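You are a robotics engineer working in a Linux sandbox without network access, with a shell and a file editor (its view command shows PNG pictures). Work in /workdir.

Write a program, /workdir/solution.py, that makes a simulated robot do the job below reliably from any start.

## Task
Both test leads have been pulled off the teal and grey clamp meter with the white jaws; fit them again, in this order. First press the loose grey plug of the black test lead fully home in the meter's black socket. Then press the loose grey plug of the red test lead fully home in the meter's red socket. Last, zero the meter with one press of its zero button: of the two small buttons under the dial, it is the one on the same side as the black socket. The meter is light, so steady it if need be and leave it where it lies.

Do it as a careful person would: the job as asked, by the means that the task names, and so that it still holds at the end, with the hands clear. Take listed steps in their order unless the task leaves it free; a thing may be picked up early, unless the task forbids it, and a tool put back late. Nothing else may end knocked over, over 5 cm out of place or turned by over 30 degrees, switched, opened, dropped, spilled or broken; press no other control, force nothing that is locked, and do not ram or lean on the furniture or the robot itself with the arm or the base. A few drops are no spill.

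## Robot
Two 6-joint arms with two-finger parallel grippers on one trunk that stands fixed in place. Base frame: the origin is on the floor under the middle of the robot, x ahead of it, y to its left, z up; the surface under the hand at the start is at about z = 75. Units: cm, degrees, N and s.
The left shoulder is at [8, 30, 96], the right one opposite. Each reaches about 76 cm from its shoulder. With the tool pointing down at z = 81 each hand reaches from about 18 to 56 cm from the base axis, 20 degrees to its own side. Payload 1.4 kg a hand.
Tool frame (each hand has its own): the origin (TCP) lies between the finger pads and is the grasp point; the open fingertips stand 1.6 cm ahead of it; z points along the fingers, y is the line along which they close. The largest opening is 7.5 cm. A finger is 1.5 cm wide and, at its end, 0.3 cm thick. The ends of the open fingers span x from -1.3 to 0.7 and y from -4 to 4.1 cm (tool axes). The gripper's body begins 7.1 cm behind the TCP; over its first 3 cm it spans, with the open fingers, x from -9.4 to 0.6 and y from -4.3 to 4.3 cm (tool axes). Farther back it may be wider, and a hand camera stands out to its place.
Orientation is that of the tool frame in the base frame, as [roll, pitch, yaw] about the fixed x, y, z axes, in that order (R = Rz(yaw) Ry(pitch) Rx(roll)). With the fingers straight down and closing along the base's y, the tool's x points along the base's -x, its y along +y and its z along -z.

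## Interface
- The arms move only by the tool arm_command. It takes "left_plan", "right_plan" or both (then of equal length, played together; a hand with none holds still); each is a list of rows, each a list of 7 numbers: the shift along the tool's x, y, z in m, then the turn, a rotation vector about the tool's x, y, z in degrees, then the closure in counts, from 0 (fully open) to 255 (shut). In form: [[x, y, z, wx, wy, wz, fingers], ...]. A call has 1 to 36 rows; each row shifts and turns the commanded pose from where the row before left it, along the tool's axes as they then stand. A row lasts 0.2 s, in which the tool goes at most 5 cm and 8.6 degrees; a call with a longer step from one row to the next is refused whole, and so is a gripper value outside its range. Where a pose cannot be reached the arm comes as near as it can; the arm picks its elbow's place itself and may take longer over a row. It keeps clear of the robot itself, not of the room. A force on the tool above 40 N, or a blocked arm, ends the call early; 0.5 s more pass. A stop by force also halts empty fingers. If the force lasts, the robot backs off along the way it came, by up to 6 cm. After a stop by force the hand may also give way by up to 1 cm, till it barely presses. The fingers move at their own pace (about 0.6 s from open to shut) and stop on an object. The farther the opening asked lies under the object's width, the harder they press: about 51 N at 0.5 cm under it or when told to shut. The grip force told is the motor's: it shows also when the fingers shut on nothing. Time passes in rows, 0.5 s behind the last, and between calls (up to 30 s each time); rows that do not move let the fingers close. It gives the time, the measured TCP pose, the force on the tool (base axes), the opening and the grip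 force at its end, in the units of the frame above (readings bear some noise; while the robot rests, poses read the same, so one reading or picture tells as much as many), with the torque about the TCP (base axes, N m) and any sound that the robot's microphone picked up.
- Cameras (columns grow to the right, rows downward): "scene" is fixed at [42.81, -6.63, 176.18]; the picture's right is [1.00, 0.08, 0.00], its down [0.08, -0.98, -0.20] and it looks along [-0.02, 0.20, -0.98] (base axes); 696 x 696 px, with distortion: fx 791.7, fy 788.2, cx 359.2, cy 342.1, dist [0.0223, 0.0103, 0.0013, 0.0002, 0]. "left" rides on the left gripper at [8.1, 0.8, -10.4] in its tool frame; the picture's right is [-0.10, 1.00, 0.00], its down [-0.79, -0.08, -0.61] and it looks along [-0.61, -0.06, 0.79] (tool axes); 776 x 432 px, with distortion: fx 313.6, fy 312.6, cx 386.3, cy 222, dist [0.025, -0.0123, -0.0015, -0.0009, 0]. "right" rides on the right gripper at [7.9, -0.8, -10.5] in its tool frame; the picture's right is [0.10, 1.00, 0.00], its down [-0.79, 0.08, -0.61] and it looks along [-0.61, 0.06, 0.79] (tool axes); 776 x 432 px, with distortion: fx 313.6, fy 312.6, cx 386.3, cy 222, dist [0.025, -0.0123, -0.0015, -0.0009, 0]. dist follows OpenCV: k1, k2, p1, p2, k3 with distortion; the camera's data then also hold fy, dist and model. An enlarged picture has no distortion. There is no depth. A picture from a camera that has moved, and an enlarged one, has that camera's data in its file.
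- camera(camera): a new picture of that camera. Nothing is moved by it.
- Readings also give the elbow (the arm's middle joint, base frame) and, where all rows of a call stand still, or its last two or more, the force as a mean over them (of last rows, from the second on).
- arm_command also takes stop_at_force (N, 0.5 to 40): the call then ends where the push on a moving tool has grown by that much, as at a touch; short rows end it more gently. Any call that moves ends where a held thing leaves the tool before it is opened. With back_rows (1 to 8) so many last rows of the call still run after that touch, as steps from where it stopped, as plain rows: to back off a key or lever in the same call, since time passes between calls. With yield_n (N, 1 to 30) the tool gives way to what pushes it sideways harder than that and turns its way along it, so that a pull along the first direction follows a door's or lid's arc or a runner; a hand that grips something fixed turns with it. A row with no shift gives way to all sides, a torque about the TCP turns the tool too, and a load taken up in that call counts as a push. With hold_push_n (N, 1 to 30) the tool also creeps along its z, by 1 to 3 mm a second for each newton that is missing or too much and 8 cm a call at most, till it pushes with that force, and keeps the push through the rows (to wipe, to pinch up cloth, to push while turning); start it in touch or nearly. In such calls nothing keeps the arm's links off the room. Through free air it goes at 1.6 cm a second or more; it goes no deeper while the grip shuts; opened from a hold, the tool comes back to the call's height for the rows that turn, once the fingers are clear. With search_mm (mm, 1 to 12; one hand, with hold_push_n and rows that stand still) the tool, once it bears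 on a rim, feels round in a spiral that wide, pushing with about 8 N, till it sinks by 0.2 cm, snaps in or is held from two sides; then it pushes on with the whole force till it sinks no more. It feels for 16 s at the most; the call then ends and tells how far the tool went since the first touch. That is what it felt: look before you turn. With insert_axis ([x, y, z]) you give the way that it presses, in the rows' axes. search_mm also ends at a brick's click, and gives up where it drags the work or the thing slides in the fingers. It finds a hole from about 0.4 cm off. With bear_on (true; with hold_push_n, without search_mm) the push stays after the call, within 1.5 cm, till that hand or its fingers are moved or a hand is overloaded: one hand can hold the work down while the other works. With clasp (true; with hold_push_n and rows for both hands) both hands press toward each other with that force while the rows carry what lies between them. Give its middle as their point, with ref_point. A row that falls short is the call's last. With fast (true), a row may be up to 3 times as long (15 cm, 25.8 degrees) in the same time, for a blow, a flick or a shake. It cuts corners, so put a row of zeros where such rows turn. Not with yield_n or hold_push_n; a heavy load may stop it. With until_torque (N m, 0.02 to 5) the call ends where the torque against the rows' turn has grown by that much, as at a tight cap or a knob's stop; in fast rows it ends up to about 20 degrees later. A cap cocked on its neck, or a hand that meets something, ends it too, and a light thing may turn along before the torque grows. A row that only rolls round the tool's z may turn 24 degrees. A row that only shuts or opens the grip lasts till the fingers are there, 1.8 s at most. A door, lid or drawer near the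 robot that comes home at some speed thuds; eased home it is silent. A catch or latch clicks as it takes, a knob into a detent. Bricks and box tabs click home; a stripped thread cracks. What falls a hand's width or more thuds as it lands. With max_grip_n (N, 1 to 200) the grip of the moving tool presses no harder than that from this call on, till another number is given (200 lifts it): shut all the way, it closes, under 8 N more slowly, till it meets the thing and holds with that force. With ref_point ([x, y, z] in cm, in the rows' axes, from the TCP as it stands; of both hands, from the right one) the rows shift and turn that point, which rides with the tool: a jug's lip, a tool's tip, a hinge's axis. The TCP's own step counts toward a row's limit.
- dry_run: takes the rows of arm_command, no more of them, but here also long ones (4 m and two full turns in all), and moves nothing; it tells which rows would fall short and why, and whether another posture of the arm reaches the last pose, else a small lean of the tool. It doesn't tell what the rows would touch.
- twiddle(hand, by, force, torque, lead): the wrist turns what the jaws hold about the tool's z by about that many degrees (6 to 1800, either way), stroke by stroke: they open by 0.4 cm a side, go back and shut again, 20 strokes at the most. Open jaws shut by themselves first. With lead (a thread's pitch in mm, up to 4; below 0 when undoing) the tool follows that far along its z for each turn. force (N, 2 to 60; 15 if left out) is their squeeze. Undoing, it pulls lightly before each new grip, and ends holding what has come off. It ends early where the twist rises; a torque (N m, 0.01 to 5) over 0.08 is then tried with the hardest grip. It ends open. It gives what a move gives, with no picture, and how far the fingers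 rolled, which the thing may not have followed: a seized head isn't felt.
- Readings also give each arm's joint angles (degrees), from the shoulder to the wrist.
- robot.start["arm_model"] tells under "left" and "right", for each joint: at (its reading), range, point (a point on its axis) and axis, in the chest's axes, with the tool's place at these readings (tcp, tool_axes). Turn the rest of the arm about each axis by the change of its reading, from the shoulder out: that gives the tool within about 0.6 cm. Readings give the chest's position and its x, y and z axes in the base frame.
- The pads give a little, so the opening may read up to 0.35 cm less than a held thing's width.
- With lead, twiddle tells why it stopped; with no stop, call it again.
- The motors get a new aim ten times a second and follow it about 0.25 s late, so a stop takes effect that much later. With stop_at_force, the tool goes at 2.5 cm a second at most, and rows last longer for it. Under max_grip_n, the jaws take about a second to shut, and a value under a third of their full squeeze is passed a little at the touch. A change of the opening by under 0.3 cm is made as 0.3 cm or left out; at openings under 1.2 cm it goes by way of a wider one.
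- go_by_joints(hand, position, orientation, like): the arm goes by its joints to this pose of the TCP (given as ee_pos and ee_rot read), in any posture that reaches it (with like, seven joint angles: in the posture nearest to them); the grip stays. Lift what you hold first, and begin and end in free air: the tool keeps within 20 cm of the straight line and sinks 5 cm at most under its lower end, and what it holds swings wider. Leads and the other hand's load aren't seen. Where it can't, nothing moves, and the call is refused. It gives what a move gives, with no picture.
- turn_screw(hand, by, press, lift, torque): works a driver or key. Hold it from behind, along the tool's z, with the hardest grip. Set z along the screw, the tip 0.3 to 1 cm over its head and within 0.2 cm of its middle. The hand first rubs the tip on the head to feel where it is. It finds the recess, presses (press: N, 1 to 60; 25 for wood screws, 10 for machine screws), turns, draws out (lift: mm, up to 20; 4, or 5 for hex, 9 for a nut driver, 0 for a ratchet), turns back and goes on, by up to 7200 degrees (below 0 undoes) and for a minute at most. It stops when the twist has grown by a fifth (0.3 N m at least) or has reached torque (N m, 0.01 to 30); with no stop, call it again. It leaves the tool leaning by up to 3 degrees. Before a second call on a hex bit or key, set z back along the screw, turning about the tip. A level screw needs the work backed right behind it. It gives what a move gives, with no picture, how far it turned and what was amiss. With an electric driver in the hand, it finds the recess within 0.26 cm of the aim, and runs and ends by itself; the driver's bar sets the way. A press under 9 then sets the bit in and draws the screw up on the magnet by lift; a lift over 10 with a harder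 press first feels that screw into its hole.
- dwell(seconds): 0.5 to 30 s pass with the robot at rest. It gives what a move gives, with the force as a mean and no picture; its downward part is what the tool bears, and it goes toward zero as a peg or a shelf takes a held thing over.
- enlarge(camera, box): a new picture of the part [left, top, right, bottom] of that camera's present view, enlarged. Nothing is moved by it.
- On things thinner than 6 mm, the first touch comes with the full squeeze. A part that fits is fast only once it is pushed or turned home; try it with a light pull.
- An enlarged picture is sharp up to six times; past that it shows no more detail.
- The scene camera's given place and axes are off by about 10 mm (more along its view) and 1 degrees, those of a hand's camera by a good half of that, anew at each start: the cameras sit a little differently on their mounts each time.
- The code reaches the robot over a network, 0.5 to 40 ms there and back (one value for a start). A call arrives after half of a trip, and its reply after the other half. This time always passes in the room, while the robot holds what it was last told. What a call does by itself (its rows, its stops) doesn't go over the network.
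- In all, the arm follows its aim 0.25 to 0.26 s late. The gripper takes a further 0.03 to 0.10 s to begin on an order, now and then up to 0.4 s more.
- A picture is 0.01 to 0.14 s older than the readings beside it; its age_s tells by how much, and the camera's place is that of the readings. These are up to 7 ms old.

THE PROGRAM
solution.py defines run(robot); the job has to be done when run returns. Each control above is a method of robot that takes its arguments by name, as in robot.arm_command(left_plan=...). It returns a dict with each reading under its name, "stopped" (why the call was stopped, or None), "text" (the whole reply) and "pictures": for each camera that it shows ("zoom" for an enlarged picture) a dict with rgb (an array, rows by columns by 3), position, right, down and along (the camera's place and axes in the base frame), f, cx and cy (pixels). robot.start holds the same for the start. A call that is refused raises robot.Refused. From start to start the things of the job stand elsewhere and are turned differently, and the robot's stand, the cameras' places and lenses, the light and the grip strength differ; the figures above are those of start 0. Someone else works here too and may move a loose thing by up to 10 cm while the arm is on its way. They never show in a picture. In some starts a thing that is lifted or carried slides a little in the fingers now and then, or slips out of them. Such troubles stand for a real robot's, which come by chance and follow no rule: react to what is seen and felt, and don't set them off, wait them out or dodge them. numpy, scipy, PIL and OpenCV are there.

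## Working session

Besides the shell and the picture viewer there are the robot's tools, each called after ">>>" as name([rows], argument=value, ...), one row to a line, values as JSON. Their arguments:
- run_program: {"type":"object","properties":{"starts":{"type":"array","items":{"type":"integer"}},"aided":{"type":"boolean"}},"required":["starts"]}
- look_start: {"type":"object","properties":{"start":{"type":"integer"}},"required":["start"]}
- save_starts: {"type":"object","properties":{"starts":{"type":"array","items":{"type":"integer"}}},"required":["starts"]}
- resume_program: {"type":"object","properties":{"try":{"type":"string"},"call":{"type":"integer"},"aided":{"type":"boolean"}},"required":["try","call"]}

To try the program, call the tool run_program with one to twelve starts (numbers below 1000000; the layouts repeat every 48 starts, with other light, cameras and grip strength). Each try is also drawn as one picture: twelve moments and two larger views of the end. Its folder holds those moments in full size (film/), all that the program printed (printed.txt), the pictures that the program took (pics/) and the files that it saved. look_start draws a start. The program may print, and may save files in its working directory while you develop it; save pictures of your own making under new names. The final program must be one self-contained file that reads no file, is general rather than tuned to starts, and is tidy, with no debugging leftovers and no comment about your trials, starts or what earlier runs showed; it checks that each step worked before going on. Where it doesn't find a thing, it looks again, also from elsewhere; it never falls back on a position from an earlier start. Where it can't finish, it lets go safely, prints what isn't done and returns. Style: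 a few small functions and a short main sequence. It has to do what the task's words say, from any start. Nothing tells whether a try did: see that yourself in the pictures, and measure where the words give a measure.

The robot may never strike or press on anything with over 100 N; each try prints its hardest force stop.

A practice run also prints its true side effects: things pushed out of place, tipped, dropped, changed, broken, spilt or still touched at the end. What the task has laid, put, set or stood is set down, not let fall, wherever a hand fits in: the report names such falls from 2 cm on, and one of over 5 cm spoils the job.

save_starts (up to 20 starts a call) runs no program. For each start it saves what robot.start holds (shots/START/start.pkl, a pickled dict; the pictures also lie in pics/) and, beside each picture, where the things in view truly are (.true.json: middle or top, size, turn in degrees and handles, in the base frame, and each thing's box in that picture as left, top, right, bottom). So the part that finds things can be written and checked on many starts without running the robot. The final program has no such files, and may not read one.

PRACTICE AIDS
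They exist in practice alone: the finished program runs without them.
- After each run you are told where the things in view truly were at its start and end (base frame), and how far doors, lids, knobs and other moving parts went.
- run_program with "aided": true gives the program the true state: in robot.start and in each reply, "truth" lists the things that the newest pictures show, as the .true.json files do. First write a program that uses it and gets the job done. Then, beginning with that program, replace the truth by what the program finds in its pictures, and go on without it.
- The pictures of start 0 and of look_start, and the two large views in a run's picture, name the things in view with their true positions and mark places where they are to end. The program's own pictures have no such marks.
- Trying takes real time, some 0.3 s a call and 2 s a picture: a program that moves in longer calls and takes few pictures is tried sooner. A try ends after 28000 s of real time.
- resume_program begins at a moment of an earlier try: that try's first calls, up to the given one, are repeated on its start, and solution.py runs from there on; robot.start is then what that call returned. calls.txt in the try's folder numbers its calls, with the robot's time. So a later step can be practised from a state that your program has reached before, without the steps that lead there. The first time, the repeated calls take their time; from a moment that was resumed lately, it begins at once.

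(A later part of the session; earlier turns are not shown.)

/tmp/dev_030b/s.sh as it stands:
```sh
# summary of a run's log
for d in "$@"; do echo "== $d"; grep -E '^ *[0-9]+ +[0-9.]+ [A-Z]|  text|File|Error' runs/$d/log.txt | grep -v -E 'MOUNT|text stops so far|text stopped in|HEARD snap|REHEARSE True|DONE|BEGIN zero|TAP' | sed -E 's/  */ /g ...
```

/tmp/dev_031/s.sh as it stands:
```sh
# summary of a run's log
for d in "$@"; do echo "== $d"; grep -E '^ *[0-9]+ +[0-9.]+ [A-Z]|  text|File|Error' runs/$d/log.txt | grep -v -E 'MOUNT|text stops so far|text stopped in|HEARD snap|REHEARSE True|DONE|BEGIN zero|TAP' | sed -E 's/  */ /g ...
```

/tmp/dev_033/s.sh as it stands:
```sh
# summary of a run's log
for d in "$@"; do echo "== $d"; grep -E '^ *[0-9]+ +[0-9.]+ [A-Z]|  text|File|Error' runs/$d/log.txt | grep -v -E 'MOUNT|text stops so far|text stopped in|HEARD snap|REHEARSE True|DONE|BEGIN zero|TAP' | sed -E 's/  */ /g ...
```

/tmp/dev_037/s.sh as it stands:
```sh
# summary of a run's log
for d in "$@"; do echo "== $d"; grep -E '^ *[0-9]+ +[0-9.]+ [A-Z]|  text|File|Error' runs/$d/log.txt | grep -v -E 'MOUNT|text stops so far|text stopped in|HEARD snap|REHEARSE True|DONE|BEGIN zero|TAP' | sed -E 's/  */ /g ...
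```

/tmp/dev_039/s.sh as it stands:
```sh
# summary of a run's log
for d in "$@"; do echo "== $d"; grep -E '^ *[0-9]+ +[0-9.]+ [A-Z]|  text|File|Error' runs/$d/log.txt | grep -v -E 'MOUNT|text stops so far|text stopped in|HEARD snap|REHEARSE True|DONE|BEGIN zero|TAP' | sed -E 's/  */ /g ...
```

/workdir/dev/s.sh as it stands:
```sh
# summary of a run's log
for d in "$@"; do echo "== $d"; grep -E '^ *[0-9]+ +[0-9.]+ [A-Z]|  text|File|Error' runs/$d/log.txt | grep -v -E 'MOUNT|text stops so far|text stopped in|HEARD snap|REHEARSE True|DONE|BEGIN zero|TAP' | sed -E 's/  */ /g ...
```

```bash
cd /workdir; W=230 N=90 sh dev/s.sh 041_start303 | grep -v -E 'REHEARSE|SURVEY' | head -90
```

```text
== 041_start303

22 PLUG black [44.17 17.91 75.01] h-114 ease -69 
24 GRASP right seat [44.07 17.32 75.17] h-115 cost 17.7 flip 1 h65 t39 r-0 right 0 | 36 TAKEN 0.99 | 43 CARRY yaw -174 sl4 h8 t37 r-6 | 56 PRESS 17 | 61 INSERT True
75 PLUG red [46.04 3.51 75.01] h-29 ease 111 
77 GRASP right seat [45.54 3.03 75.4 ] h-29 cost 29.0 flip 0 h-29 t45 r-2 right 0 | 83 TAKEN 0.99 | 90 CARRY yaw 54 sl4 h60 t35 r0
94 PRINT Lifting the plug again: the meter is not where it was. | 95 INSERT False
99 PRINT AGAIN: the socket is out of reach with this grasp. | 99 BEGIN lay_down
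122 PRINT AGAIN: no hand can take hold of the meter.
123 PRINT AGAIN: no hand can take hold of the meter.
124 PRINT AGAIN: no hand can take hold of the meter.
125 PRINT AGAIN: no hand can take hold of the meter.
126 PRINT AGAIN: no hand can take hold of the meter.
136 PLUG red [51.15 11.58 75.31] h43 ease 75 
138 GRASP left lay down [51.1 10.43 75.83] h41 cost 93.0 flip 0 h40 t13 r-10 right 0 | 146 TAKEN 0.53
149 PRINT AGAIN: the plug has to be put down and taken anew. | 149 BEGIN lay_down
171 PLUG red [41.92 12.97 75.16] h17 ease -181 
173 GRASP left lay down [42.06 12.27 75.5 ] h16 cost 93.0 flip 0 h4 t13 r-28 right 0 | 179 TAKEN 0.56
182 PRINT AGAIN: the plug has to be put down and taken anew. | 182 BEGIN lay_down
204 PLUG red [42.34 3.87 75.15] h55 ease -219 
206 GRASP left lay down [42.36 2.4 76.16] h54 cost 90.2 flip 1 h-134 t4 r17 right 0 | 216 TAKEN 0.99
219 PRINT AGAIN: the plug has to be put down and taken anew. | 219 BEGIN lay_down
241 PLUG red [43.89 -1.96 75.3 ] h81 ease -247 
243 GRASP right lay down [43.65 -2.5 75.74] h82 cost 93.0 flip 0 h81 t12 r-10 right 0 | 249 TAKEN 0.56
252 PRINT AGAIN: the plug has to be put down and taken anew. | 252 BEGIN lay_down
274 PLUG red [ 48.26 -10.09 75.36] h108 ease -269 
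276 GRASP right lay down [ 47.32 -10.33 75.72] h108 cost 93.1 flip 1 h-72 t3 r0 right 0 | 282 TAKEN 0.53
285 PRINT AGAIN: the plug has to be put down and taken anew. | 285 BEGIN lay_down
307 PLUG red [ 43.03 -10.77 75.24] h-178 ease -340 
309 GRASP left lay down [ 41.96 -12.67 76.25] h-180 cost 100.4 flip 1 h0 t32 r-0 right 0 | 315 TAKEN 0.49
318 PRINT AGAIN: the plug has to be put down and taken anew. | 318 BEGIN lay_down
339 PLUG red [ 51.94 -13.86 75.26] h-153 ease 0 
341 GRASP right lay down [ 50.99 -14.34 75.53] h-152 cost 102.5 flip 1 h28 t-1 r0 right 0 | 347 TAKEN 0.56
350 PRINT AGAIN: the plug has to be put down and taken anew. | 350 BEGIN lay_down
374 PLUG red [54.21 -7.26 75.25] h-143 ease -13 
376 GRASP right lay down [53.51 -7.8 74.98] h-143 cost 102.7 flip 1 h37 t38 r0 right 0 | 383 TAKEN 0.59
386 PRINT AGAIN: the plug has to be put down and taken anew. | 386 BEGIN lay_down
410 PLUG red [55.28 0.18 75.3 ] h-115 ease -42 
412 GRASP right lay down [54.84 -0.38 75.09] h-115 cost 111.2 flip 1 h65 t39 r0 right 0 | 418 TAKEN 0.49
421 STOPPED stopped in row 4 (right hand): the held thing left the tool; the commanded pose is now the measured one
421 PRINT AGAIN: the right arm has stopped in row 4 (right hand): the held thing left the tool; the commanded pose is now the measured one.
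435 PLUG red [54.48 -5.36 75.23] h-164 ease 6 
437 GRASP left lay down [53.47 -7.3 76.53] h-166 cost 104.2 flip 1 h13 t47 r-10 right 0 | 445 TAKEN 0.49
448 STOPPED stopped in row 4 (left hand): the held thing left the tool; the commanded pose is now the measured one
448 PRINT AGAIN: the left arm has stopped in row 4 (left hand): the held thing left the tool; the commanded pose is now the measured one.
462 PLUG red [50.52 -7.01 75.22] h-175 ease -343 
464 GRASP right lay down [49.63 -7.48 75.88] h-174 cost 110.7 flip 1 h7 t8 r9 right 28
465 LATE
```

View /workdir/runs/041_start304/film.png

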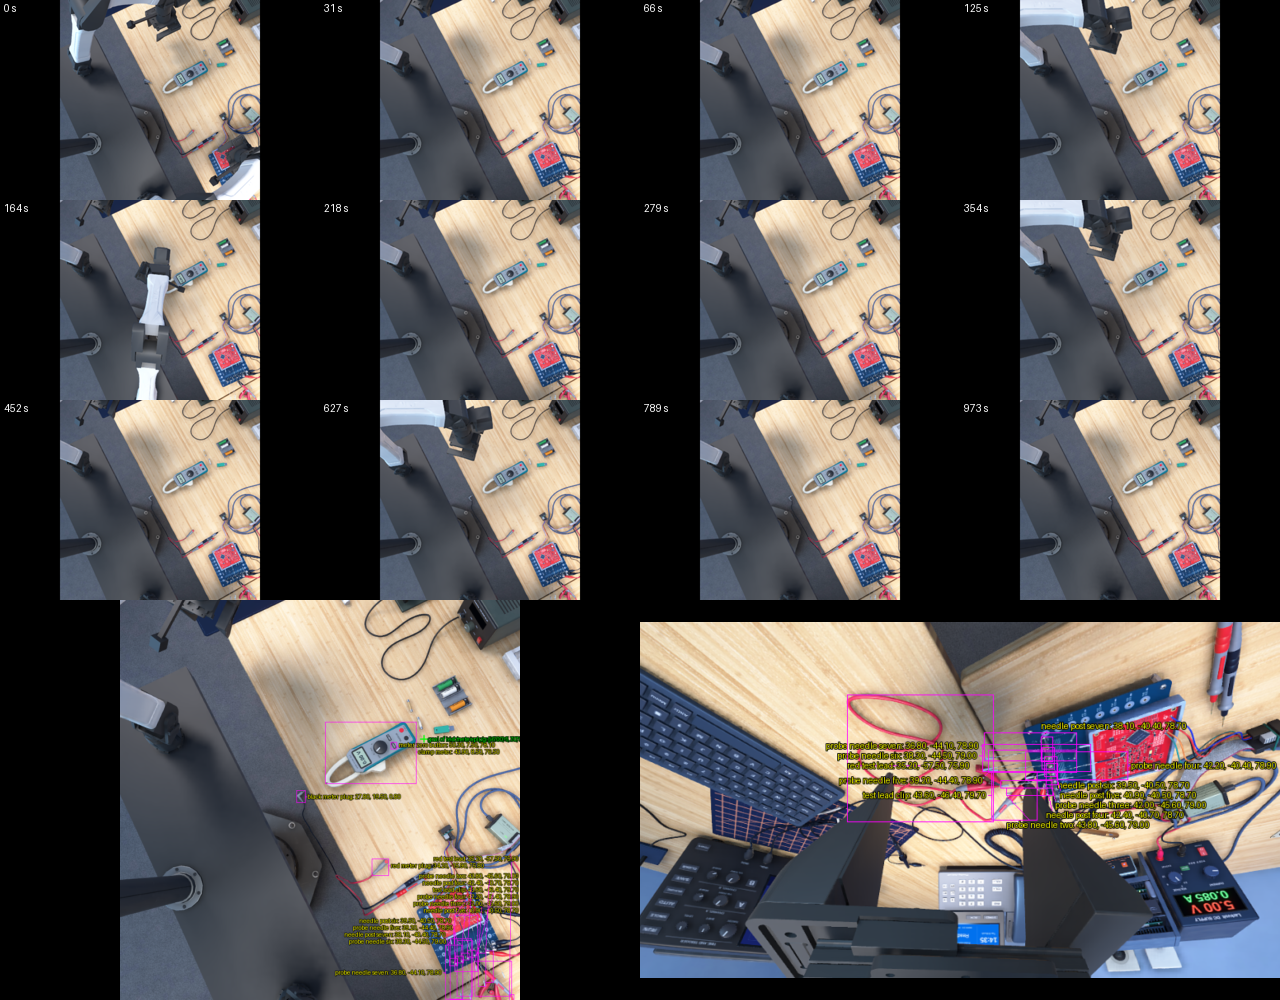

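View /workdir/runs/041_start303/film.png

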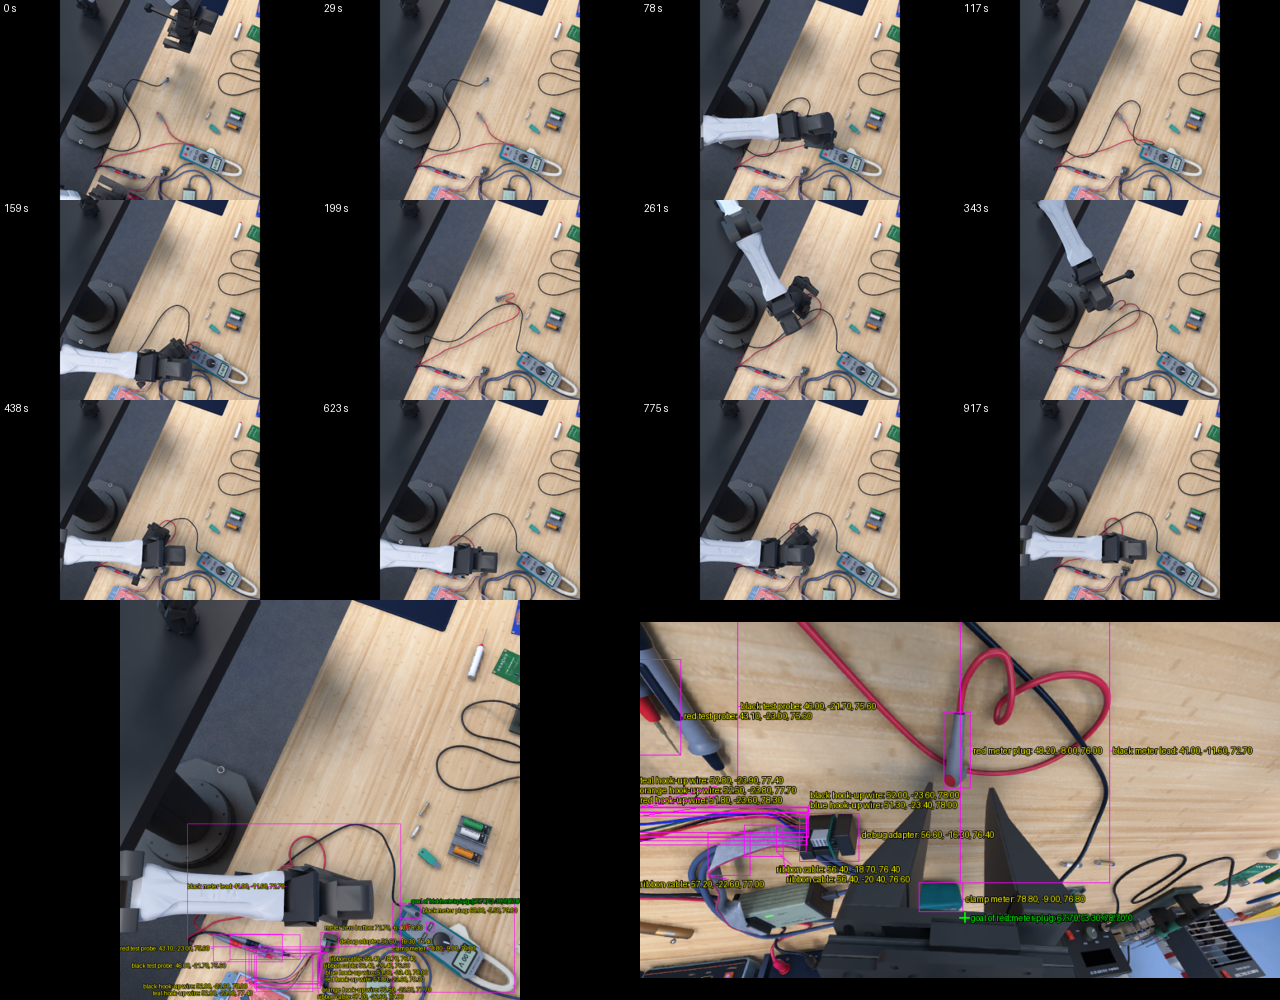

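```bash
cd /workdir; grep -n -E '^(8[3-9]|9[0-9]) ' runs/041_start303/log.txt | cut -c1-260 | head -80; sed -n 83,100p runs/041_start303/calls.txt | cut -c1-200
```

```text
83 148.2 s arm_command
84 149.3 s arm_command
85 149.3 s enlarge
86 150.7 s arm_command
87 150.8 s enlarge
88 155.6 s arm_command
89 155.6 s enlarge
90 159.3 s enlarge
91 163.1 s arm_command
92 163.2 s enlarge
93 163.3 s enlarge
94 163.6 s enlarge
95 168.2 s arm_command
96 168.2 s enlarge
97 169.7 s arm_command
98 169.7 s enlarge
99 172.3 s enlarge
100 173.7 s arm_command
```

```bash
cd /workdir; grep -E '^(19[0-9]|20[0-9]) ' runs/041_start304/log.txt | cut -c1-260 | head -60; cat dev/p4_arm.py
```

```text
191 396.2  fit scene black [30.04 11.37 75.09] z[-0.99  0.03  0.15] h87 0.98 157 moved [-0.11 -0.2   0.09] 11
193 396.2 PLUG black [30.01 11.28 75.52] z[-0.99  0.03  0.15] h87 anchor [ 36.85 -26.52] free inf ease 58 lacks -inf spots 135
194 415.5   move r 21 [27.55 13.08 83.67] h86 t10 r-0 lag [-0.13  0.05 -0.5 ] F [ -5.2 -11.2   0.3] gap 1.89 lee12
195 415.5  fit right black [30.98 11.62 76.09] z[-0.99  0.09 -0.04] h85 1.00 153 moved [1.31 0.38 0.58] 14
195 415.5 GRASP right hand over [30.98 11.62 76.09] z[-0.99  0.09 -0.04] h85 cost 27.1 flip 0 h85 t11 r0 right 0
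195 415.5  settle [ 1.29  1.3  -4.37] 1.9
196 428.1   move r 10 [28.92 14.7  79.83] h86 t12 r0 lag [-0.22 -0.31 -1.03] F [0.2 0.1 2.5] gap 1.89 lee11
197 428.1  fit right black [30.87 11.63 76.17] z[-1.    0.09 -0.03] h85 0.92 136 moved [-0.11  0.01  0.08] 1
197 428.1  nudge [-0.16 -0.32 -0.45]
198 429.4   move r 3 [28.65 14.15 78.85] h85 t11 r0 lag [-0.11 -0.07 -0.51] F [1.9 1.7 0.3] gap 1.89 lee12
199 429.4  fit right black [30.9  11.65 76.16] z[-1.    0.09 -0.03] h85 0.93 134 moved [ 0.03  0.02 -0.01] 0
199 429.4  nudge [ 0.15  0.27 -0.01]
200 430.5   move r 2 [28.77 14.27 78.82] h85 t11 r-0 lag [-0.09  0.06 -0.48] F [-2.7 -6.6  0.7] gap 1.89 lee12
201 430.5  fit right black [30.87 11.67 76.16] z[-1.    0.09 -0.03] h85 0.92 133 moved [-0.04  0.01 -0.  ] 0
201 430.5  nudge [-0.05  0.14 -1.94]
202 432.7   move r 8 [28.8  14.76 77.14] h85 t12 r-0 lag [-0.18 -0.31 -0.76] F [ 1.8 -0.4  0.6] gap 1.89 lee13
203 434.1   move r 3 [28.81 14.74 77.09] h85 t12 r-0 lag [-0.19 -0.29 -0.71] F [-2.  -4.7  1.1] gap 0.51 lee13
203 434.1 TAKEN 0.51
204 435.2   move r 3 [28.8  15.65 80.24] h85 t11 r0 lag [-0.07 -0.01 -0.45] F [-3.6 -6.7 -0.1] gap 0.51 lee7
205 435.2  fit right black [30.91 12.63 79.25] z[-0.99  0.1  -0.03] h84 0.92 99 moved [-0.01  0.08 -0.03] 1
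206 437.1   move r 6 [33.39 10.65 83.49] h85 t10 r0 lag [0.19 0.05 0.78] F [ 1.8  4.7 -0.5] gap 0.51 lee10
206 437.1 BEGIN hand_over
207 437.1 REHEARSE True every row is in reach
208 441.2 STOPPED stopped in row 13 (right hand): the held thing left the tool; the commanded pose is now the measured one
208 441.2 HEARD thud, thud
208 441.2   text stopped in row 13 (right hand): the held thing left the tool; the commanded pose is now the measured one
208 441.2 PRINT Starting this step again: the right arm has stopped in row 13 (right hand): the held thing left the tool; the commanded pose is now the measured one.
209 442.3   move l 3 [25.   45.11 93.96] h35 t15 r0 lag [ 0.   -0.11  0.04] F [ 0.6 -0.9  0.3] gap 7.5 lee15


# ---------------------------------------------------------------- the arms

SHOULDER = {"left": np.array([6.0, 30, 96]), "right": np.array([6.0, -30, 96])}
OTHER = {"left": "right", "right": "left"}
LINKS, HAND, WRIST_BEND = np.array([26.39, 25.22, 7.39]), np.array([4.4, 0, 16.72]), 13.78
LIMITS = np.array([[-120, -80, 0, -84, -80, -113], [120, 100, 150, 84, 80, 113]])
PLAY = np.array([0.7, 1.6, 1.2, 1.6, 1.4, 1.2])
STIFFNESS = np.array([1.4, 1.35, 1.35, 0.135, 0.135, 0.1])
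DOWN = np.diag([-1.0, 1, -1])
TIP, LENS = np.array([0.69, 0, 1.45]), np.array([8, 0, -10.4])
HOVER = 6.0
TRUNK = [(np.eye(4), (-50, -60, 0), (18, 60, 86.2), 0)] + [(frame(place), -96 * Z, 0 * Z, 8) for place in SHOULDER.values()]


def tool(origin, heading, tilt=0.0, roll=0.0):
    """A pose with the fingers down, leaning by tilt toward heading, that is, away from the hand's camera."""
    return frame(origin, spin(heading, Z) @ spin(tilt, -Y) @ spin(roll, X) @ DOWN)


def heading_of(T):
    return bearing(np.cross(T[..., :3, 1], Z))


def joints_of(side, T):
    """Swing, shoulder, elbow, and the wrist's pitch, yaw and roll for a tool pose; the elbow is 0 if out of reach."""
    upper, fore, short = LINKS
    wrist = apply(T, -HAND) - SHOULDER[side]
    R = spin(bearing(wrist), -Z) @ T[..., :3, :3]
    pitch, yaw = np.arctan2(R[..., 0, 2], R[..., 2, 2]) % (2 * np.pi), np.arcsin(np.clip(R[..., 1, 2], -1, 1))
    out, up = norm(wrist[..., :2], axis=-1) - 2 - short * np.sin(pitch), wrist[..., 2] - short * np.cos(pitch)
    elbow = np.arccos(np.clip((out ** 2 + up ** 2 - upper ** 2 - fore ** 2) / (2 * upper * fore), -1, 1))
    shoulder = np.arctan2(out, up) - np.arctan2(fore * np.sin(elbow), upper + fore * np.cos(elbow))
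    bend, roll = pitch - shoulder - elbow - np.radians(WRIST_BEND), np.arctan2(R[..., 1, 0], R[..., 1, 1])
    return np.stack([bearing(wrist), *np.degrees([shoulder, elbow, bend, yaw, roll])], -1)


def skeleton(side, joints):
    """The elbow and the two joints of the wrist."""
    slopes = np.cumsum(joints[..., 1:4] + WRIST_BEND * Z, -1)
    return apply(frame(SHOULDER[side], spin(joints[..., 0], Z)), np.cumsum(spin(slopes, Y) @ Z * LINKS[:, None], -2) + 2 * X)


def pose_at(side, joints):
    R = spin(joints[..., 0], Z) @ spin(joints[..., 1:4].sum(-1) + WRIST_BEND, Y) @ spin(joints[..., 4], -X) @ spin(joints[..., 5], Z)
    return frame(skeleton(side, joints)[..., 2, :] + R @ HAND, R)


def levers(side, T, point):
    """How a point of the tool moves for a degree of each joint."""
    joints = joints_of(side, T)
    return 10 * (apply(pose_at(side, joints + 0.1 * np.eye(6)), point) - apply(pose_at(side, joints), point))


def trunk_room(T):
    return clearance(balls(apply(T, [(7.8, 0, -11), (-3.9, 0, -6.4), (-1.6, 0, -1.1)]), (1.5, 5.2, 2.6)), TRUNK)


def leeway(side, T):
    """Degrees to the nearest joint limit, or their like to full stretch and to the trunk; the camera meets the forearm before the wrist's own limit."""
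    q = joints_of(side, T)
    stretch = 195 * (0.992 - np.cos(np.radians(q[..., 2] / 2)))
    return np.min([np.minimum(q - LIMITS[0], LIMITS[1] - q).min(-1), stretch, 72 + abs(q[..., 5]) / 4 - q[..., 3], 3 * trunk_room(T) - 3], 0)


def roomy_shift(side, T, shift):
    """This shift of the tool, with as much of a shift aside as the joints ask."""
    asides = block((-1, -0.5, 0, 0.5, 1), (-1, -0.5, 0, 0.5, 1), (0,)) * 0.7 * norm(shift)
    return shift + asides[(leeway(side, shifted(T, shift + asides)).clip(max=8) - norm(asides, axis=1)).argmax()]


def hover(side, T, height=HOVER):
    """Above a tool pose, and back from it as it leans, so that the camera has the place in sight; where there is no room for that, it leans less."""
    overs = np.array([shifted(over, roomy_shift(side, over, height * Z - 4 * over[:3, 2] * [1, 1, 0])) for over in T @ frame(R=spin(np.array([0, 10, 20]), Y))])
    x, _, z = (apply(inv(overs), T[:3, 3]) - LENS).T
    return overs[(leeway(side, overs).clip(max=8) + 70 * (-x / z).clip(max=0.29) - (0, 2, 4)).argmax()]


def between(A, B, share):
    step = turn_of(A[:3, :3].T @ B[:3, :3])
    return frame(A[:3, 3] + np.multiply.outer(share, B[:3, 3] - A[:3, 3]), A[:3, :3] @ spin(share, step))


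def steps(A, B, length, rotation=6.0):
    count = max(norm(B[:3, 3] - A[:3, 3]) / length, degrees_between(A, B) / rotation, 1e-6)
    return list(between(A, B, np.linspace(0, 1, int(np.ceil(count)) + 1)[1:]))


def paced(path, length, rotation):
    """Poses along a path, evenly spaced by at most length and rotation, with a gentle start and end."""
    sizes = np.maximum(norm(np.diff(path[:, :3, 3], axis=0), axis=1) / length, degrees_between(path[1:], path[:-1]) / rotation) + 1e-6
    ends = np.cumsum([0, *sizes])
    paces = np.cumsum([0.4] + [1] * int(ends[-1]) + [0.5, 0.2])
    places = np.interp(paces * ends[-1] / paces[-1], ends, np.arange(len(ends))).clip(0, len(sizes) - 1e-9)
    return [between(path[int(place)], path[int(place) + 1], place % 1) for place in places]


def route(side, A, B):
    """The way from one pose to another by the joints, clear of the trunk and never lower than the straight way."""
    start, end = joints_of(side, np.array([A, B]))
    shares = np.linspace(0, 1, int(abs(end - start).max() / 2) + 3)[1:-1]
    path = pose_at(side, start + shares[:, None] * (end - start))
    path[:, 2, 3] = np.maximum(path[:, 2, 3], A[2, 3] + shares * (B[2, 3] - A[2, 3]))
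    path[:, 0, 3] += np.maximum(0, min(2.5, trunk_room(A), trunk_room(B)) - trunk_room(path))
    return np.array([A, *path, B])


class Arm(Camera):
    """One arm with its camera: `aim` is the commanded pose, `pose` the one that is read, `held` that of a plug in the fingers,
    and `drift` and `lean` how things lie for this arm, compared with what the scene camera shows."""

    def __init__(self, link, side):
        super().__init__(link, side)
        self.side, self.outward, self.opening = side, np.sign(SHOULDER[side][1]), 7.5
        self.mount, self.calibrated, self.senses, self.drift, self.lean = np.eye(4), False, np.ones(6), np.zeros(3), np.eye(3)
        self.way = self.colour = self.held = self.taken = self.awaited = None
        self.aim = self.tool_pose(link.start)
        self.lens = inv(self.aim) @ self.told
        self.read(link.start)

    def tool_pose(self, reply):
        return frame(reply[self.side + "_ee_pos"], Rotation.from_euler("xyz", reply[self.side + "_ee_rot"], degrees=True).as_matrix())

    def read(self, reply):
        self.reply, self.pose, self.gap = reply, self.tool_pose(reply), reply[self.side + "_finger_gap"]
        self.told, self.fix = self.pose @ self.lens, self.pose @ self.mount @ inv(self.pose)
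        self.hidden = [apply(self.pose, part) for part in finger_parts(self.gap).values()]

    def plan(self, poses):
        path, closure = np.array([self.aim, *poses]), int(np.clip(round(255 * (1 - self.opening / 7.5)), 0, 255))
        return {self.side + "_plan": [[*map(float, step[:3, 3] / 100), *map(float, turn_of(step[:3, :3])), closure] for step in inv(path[:-1]) @ path[1:]]}

    def play(self, poses, may_stall=False, **options):
        """Run through poses, one row each."""
        if self.awaited:
            need(self.awaited not in self.link.sounds, "the awaited sound has come")
            need("pop" not in self.link.sounds, "a plug has come out")
        for first in range(0, len(poses), 36):
            self.read(self.link.call("arm_command", **self.plan(poses[first:first + 36]), **options))
            stopped, short = self.reply["stopped"], "short by" in self.reply["text"]
            self.aim = self.pose if stopped or short else poses[first:first + 36][-1]
            need(not stopped or may_stall and "blocked" in stopped, f"the {self.side} arm has {stopped}")
            need(not short or norm((poses[-1] - self.pose)[:3, 3]) < 4 and degrees_between(poses[-1], self.pose) < 12, "a pose is out of reach")

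    def until(self, sound, action):
        """Do something, but move no more once the sound is heard; tells whether it was."""
        self.awaited, self.link.sounds = sound, self.link.sounds.replace(sound, "")
        try:
            action()
        except Trouble:
            if sound not in self.link.sounds:
                raise
        finally:
            self.awaited = None
        return sound in self.link.sounds

    def slide(self, shift, length=1.5):
        self.play(steps(self.aim, shifted(self.aim, shift), length))

    def travel(self, goal, length=4.0):
        self.play(paced(route(self.side, self.aim, goal), length, 2 * length))
        if norm(self.aim[:3, 3] - self.pose[:3, 3]) > 3.5 or degrees_between(self.aim, self.pose) > 9:
            self.aim = self.pose

    def rise(self, shift):
        """Go up by a shift, and by as much more as the hand has been bearing down."""
        self.slide(roomy_shift(self.side, self.aim, shift) + max(0, self.pose[2, 3] - self.aim[2, 3] - 0.5) * Z)

    def settle(self, goal, way):
        """Come to rest at goal with every joint's friction taken up as for going on along way."""
        aim = self.aim @ inv(self.pose) @ goal
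        joints, further = joints_of(self.side, np.array([aim, shifted(aim, way)]))
        rates = further - joints + [0.15, 0.06, 0.15, -0.06, 0, 0.5]
        self.way, self.senses = way, np.sign(rates - 0.3 * np.sign(rates[0]) * np.eye(6)[4])
        before = pose_at(self.side, joints - self.senses * PLAY)
        above = shifted(before, min(0, (self.aim - before)[:3, 3] @ way + 1) * way)
        self.play(steps(self.aim, above, 1.5) + steps(above, before, 1.5) + [before, *between(before, aim, np.array([0.4, 0.7, 0.9, 1, 1]))])

    def nudge(self, shift, length=0.5):
        """Shift the fingertips after settling, without turning any joint back."""
        joints = joints_of(self.side, self.aim)
        trials = pose_at(self.side, joints + np.diag(self.senses))
        effects = np.hstack([apply(trials, TIP) - apply(self.aim, TIP), 0.035 * turn_of(trials[:, :3, :3] @ self.aim[:3, :3].T)])
        goal = pose_at(self.side, joints + self.senses * nnls(effects.T, np.append(shift, np.zeros(3)))[0])
        self.play(steps(self.aim, goal, length) + [goal])

    def grip(self, opening):
        self.opening = opening
        self.play([self.aim] * 3)

    def release(self):
        """Open a little, and back off the way the hand came."""
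        self.colour = self.held = None
        if self.opening == 0 and self.gap > 0.2:
            self.grip(min(7.5, 1.2 * self.gap + 0.6))
        if self.way is not None:
            way, self.way, start = self.way, None, self.pose
            self.slide(-(HOVER - 1) * way, 1.0)
            for _ in range(2):
                gone = (start - self.pose)[:3, 3] @ way
                if gone < HOVER - 1:
                    self.rise((gone - HOVER) * way)

    def withdraw(self, pose):
        """Open wide and go back over an earlier pose, which sheds a lead that has wound round a finger since."""
        self.grip(7.5)
        self.travel(shifted(pose, roomy_shift(self.side, pose, 3 * Z)))

    def press(self, point, force):
        """Bear straight down with a point of the tool, winding each joint up by as much as it gives under that force; then ease off."""
        aim, joints = joints_of(self.side, np.array([self.aim, self.pose]))
        wound = joints - force * levers(self.side, self.pose, point)[:, 2] / np.radians(100) / STIFFNESS
        ramps = np.vstack([np.linspace(aim, wound, 20)[1:], [wound] * 3, np.linspace(wound, joints, 12)[1:]])
        self.play(list(pose_at(self.side, ramps)), may_stall=True)

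    def advance(self, spot, beyond):
        """Bring the fingertips on to a spot, aiming somewhat beyond it."""
        for _ in range(2):
            miss = spot - apply(self.pose, TIP)
            if miss @ self.way > 0.2:
                self.nudge(miss + beyond * self.way, 0.3)

    def tap(self):
        """Lower the fingertips in tiny steps by the shoulder alone, so that they neither skid nor bounce."""
        for _ in range(76):
            self.play([self.dipped(self.aim, 0.06)])

    def flinch(self):
        """Snatch the fingertips up by the shoulder alone, so that they do not scrape."""
        self.play(steps(self.aim, self.dipped(self.pose, -7), 14, 25), fast=True)

    def dipped(self, pose, degrees):
        return pose_at(self.side, joints_of(self.side, pose) + degrees * np.eye(6)[1])

    def calibrate(self):
        """Find how the camera sits on its mount from the fingertips it shows, over a few backgrounds if need be."""
        self.opening, fits = 2.6, []
        for x, y, heading in ((33, 20, -30), (30, 12, -50), (38, 10, -30), (28, 26, 0)):
            if all(share < 0.85 for share, _ in fits):
                self.travel(tool((x, y * self.outward, 91), heading * self.outward, 5))
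                self.fix, self.hidden = np.eye(4), []
                view = self.look(apply(self.pose, block((-1, 0.7), (-1.3, 1.3), (-0.5, 1.45))), 1.8)
                starts = self.pose @ frame(np.array([0 * X, 0.8 * X, -0.8 * X, 0.6 * Y, -0.6 * Y]))
                pose, share, _ = best_fit(view, finger_model(self.gap), starts, (1.0, 0.8, 0.5, 0.3, 0.2, 0.1, 0.05),
                                          slack=(1, 1, 1, 0.3, 0.3, 0.3), prior=self.pose)
                fits.append((share, inv(pose) @ self.pose))
        self.mount, self.calibrated = max(fits, key=lambda pair: pair[0])[1], True
```

```bash
cd /workdir; grep -E '^(8[3-9]|9[0-9]|10[0-3]) ' runs/041_start303/log.txt | cut -c1-260 | head -80; ls runs/041_start303; head -c 600 runs/041_start303/log.txt; cat dev/s.sh
```

```text
100 173.7   move r 2 [ 61.55 -10.19  84.56] h49 t40 r-2 lag [1.11 0.49 2.88] F [-0.4 -0.4 -5.2] gap 0.96 lee15
101 176.4   move r 10 [49.96  8.96 84.5 ] h49 t43 r-0 lag [0.04 0.66 1.01] F [ 9.7  6.4 -2.5] gap 0.96 lee26
101 176.4  settle [ 0.06  0.69 -5.97] 1.6
102 178.9   move r 10 [50.13 10.09 80.21] h49 t47 r0 lag [ 0.01  0.32 -0.67] F [-3.  -2.5  1.5] gap 0.96 lee29
102 178.9  nudge [-0.  -0.  -0.6]
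103 180.1   move r 3 [50.1  10.05 79.46] h49 t47 r0 lag [ 0.04  0.36 -0.52] F [-2.9 -1.8  0.9] gap 0.96 lee29
103 180.1  nudge [-0.  -0.  -0.6]
calls.txt
film
film.png
log.pkl
log.txt
pics
printed.txt
solution.py
  1   1.9   move l 6 [33.21 20.03 90.93] h-29 t4 r0 lag [-0.21 -0.03  0.07] F [ 4.3 -1.3  0.5] gap 2.57 lee18
  2   1.9  fit left finger [32.78 20.55 91.1 ] z[ 0.07 -0.04 -1.  ] h151 0.91 199 moved [-0.43  0.52  0.17] 0
  2   1.9 MOUNT left [-0.61 -0.24  0.22]
  3   6.3   move l 11 [25.09 44.92 93.95] h35 t15 r0 lag [-0.09  0.08  0.05] F [ 2.7 -0.7  0.7] gap 2.57 lee15
  4   8.1   move r 6 [ 33.19 -20.1   90.85] h29 t5 r-0 lag [-0.19  0.1   0.15] F [ 4.3 -0.3  1.4] gap 2.57 lee18
  5   8.1  fit right finger [ 34.02 -19.31  90.09] z[ 0.07  0.04 -1.  ] h-151 0.94 203 moved [ 0.83  0.79 -0.76] 0
# summary of a run's log
for d in "$@"; do echo "== $d"; grep -E '^ *[0-9]+ +[0-9.]+ [A-Z]|  text|File|Error' runs/$d/log.txt | grep -v -E 'MOUNT|text stops so far|text stopped in|HEARD snap|REHEARSE True|DONE|BEGIN zero|TAP' | sed -E 's/  */ /g; s/z\[[^]]*\] (h-?[0-9]+ )(\[.*)?/\1/; s/anchor \[[^]]*\] //; s/free inf //; s/lacks -inf //; s/spots [0-9]+//; s/Starting this step again/AGAIN/; s/^ ?([0-9]+) [0-9.]+ /\1 /' | awk '{if($2=="PRESS"||$2=="TAKEN"||$2=="INSERT"||$2=="HEARD"||$2=="CARRY"||$2=="END"||$2=="BEGIN"){printf " | %s",$0}else printf "\n%s",$0}END{print ""}' | cut -c1-${W:-260} | head -${N:-40}; done
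```

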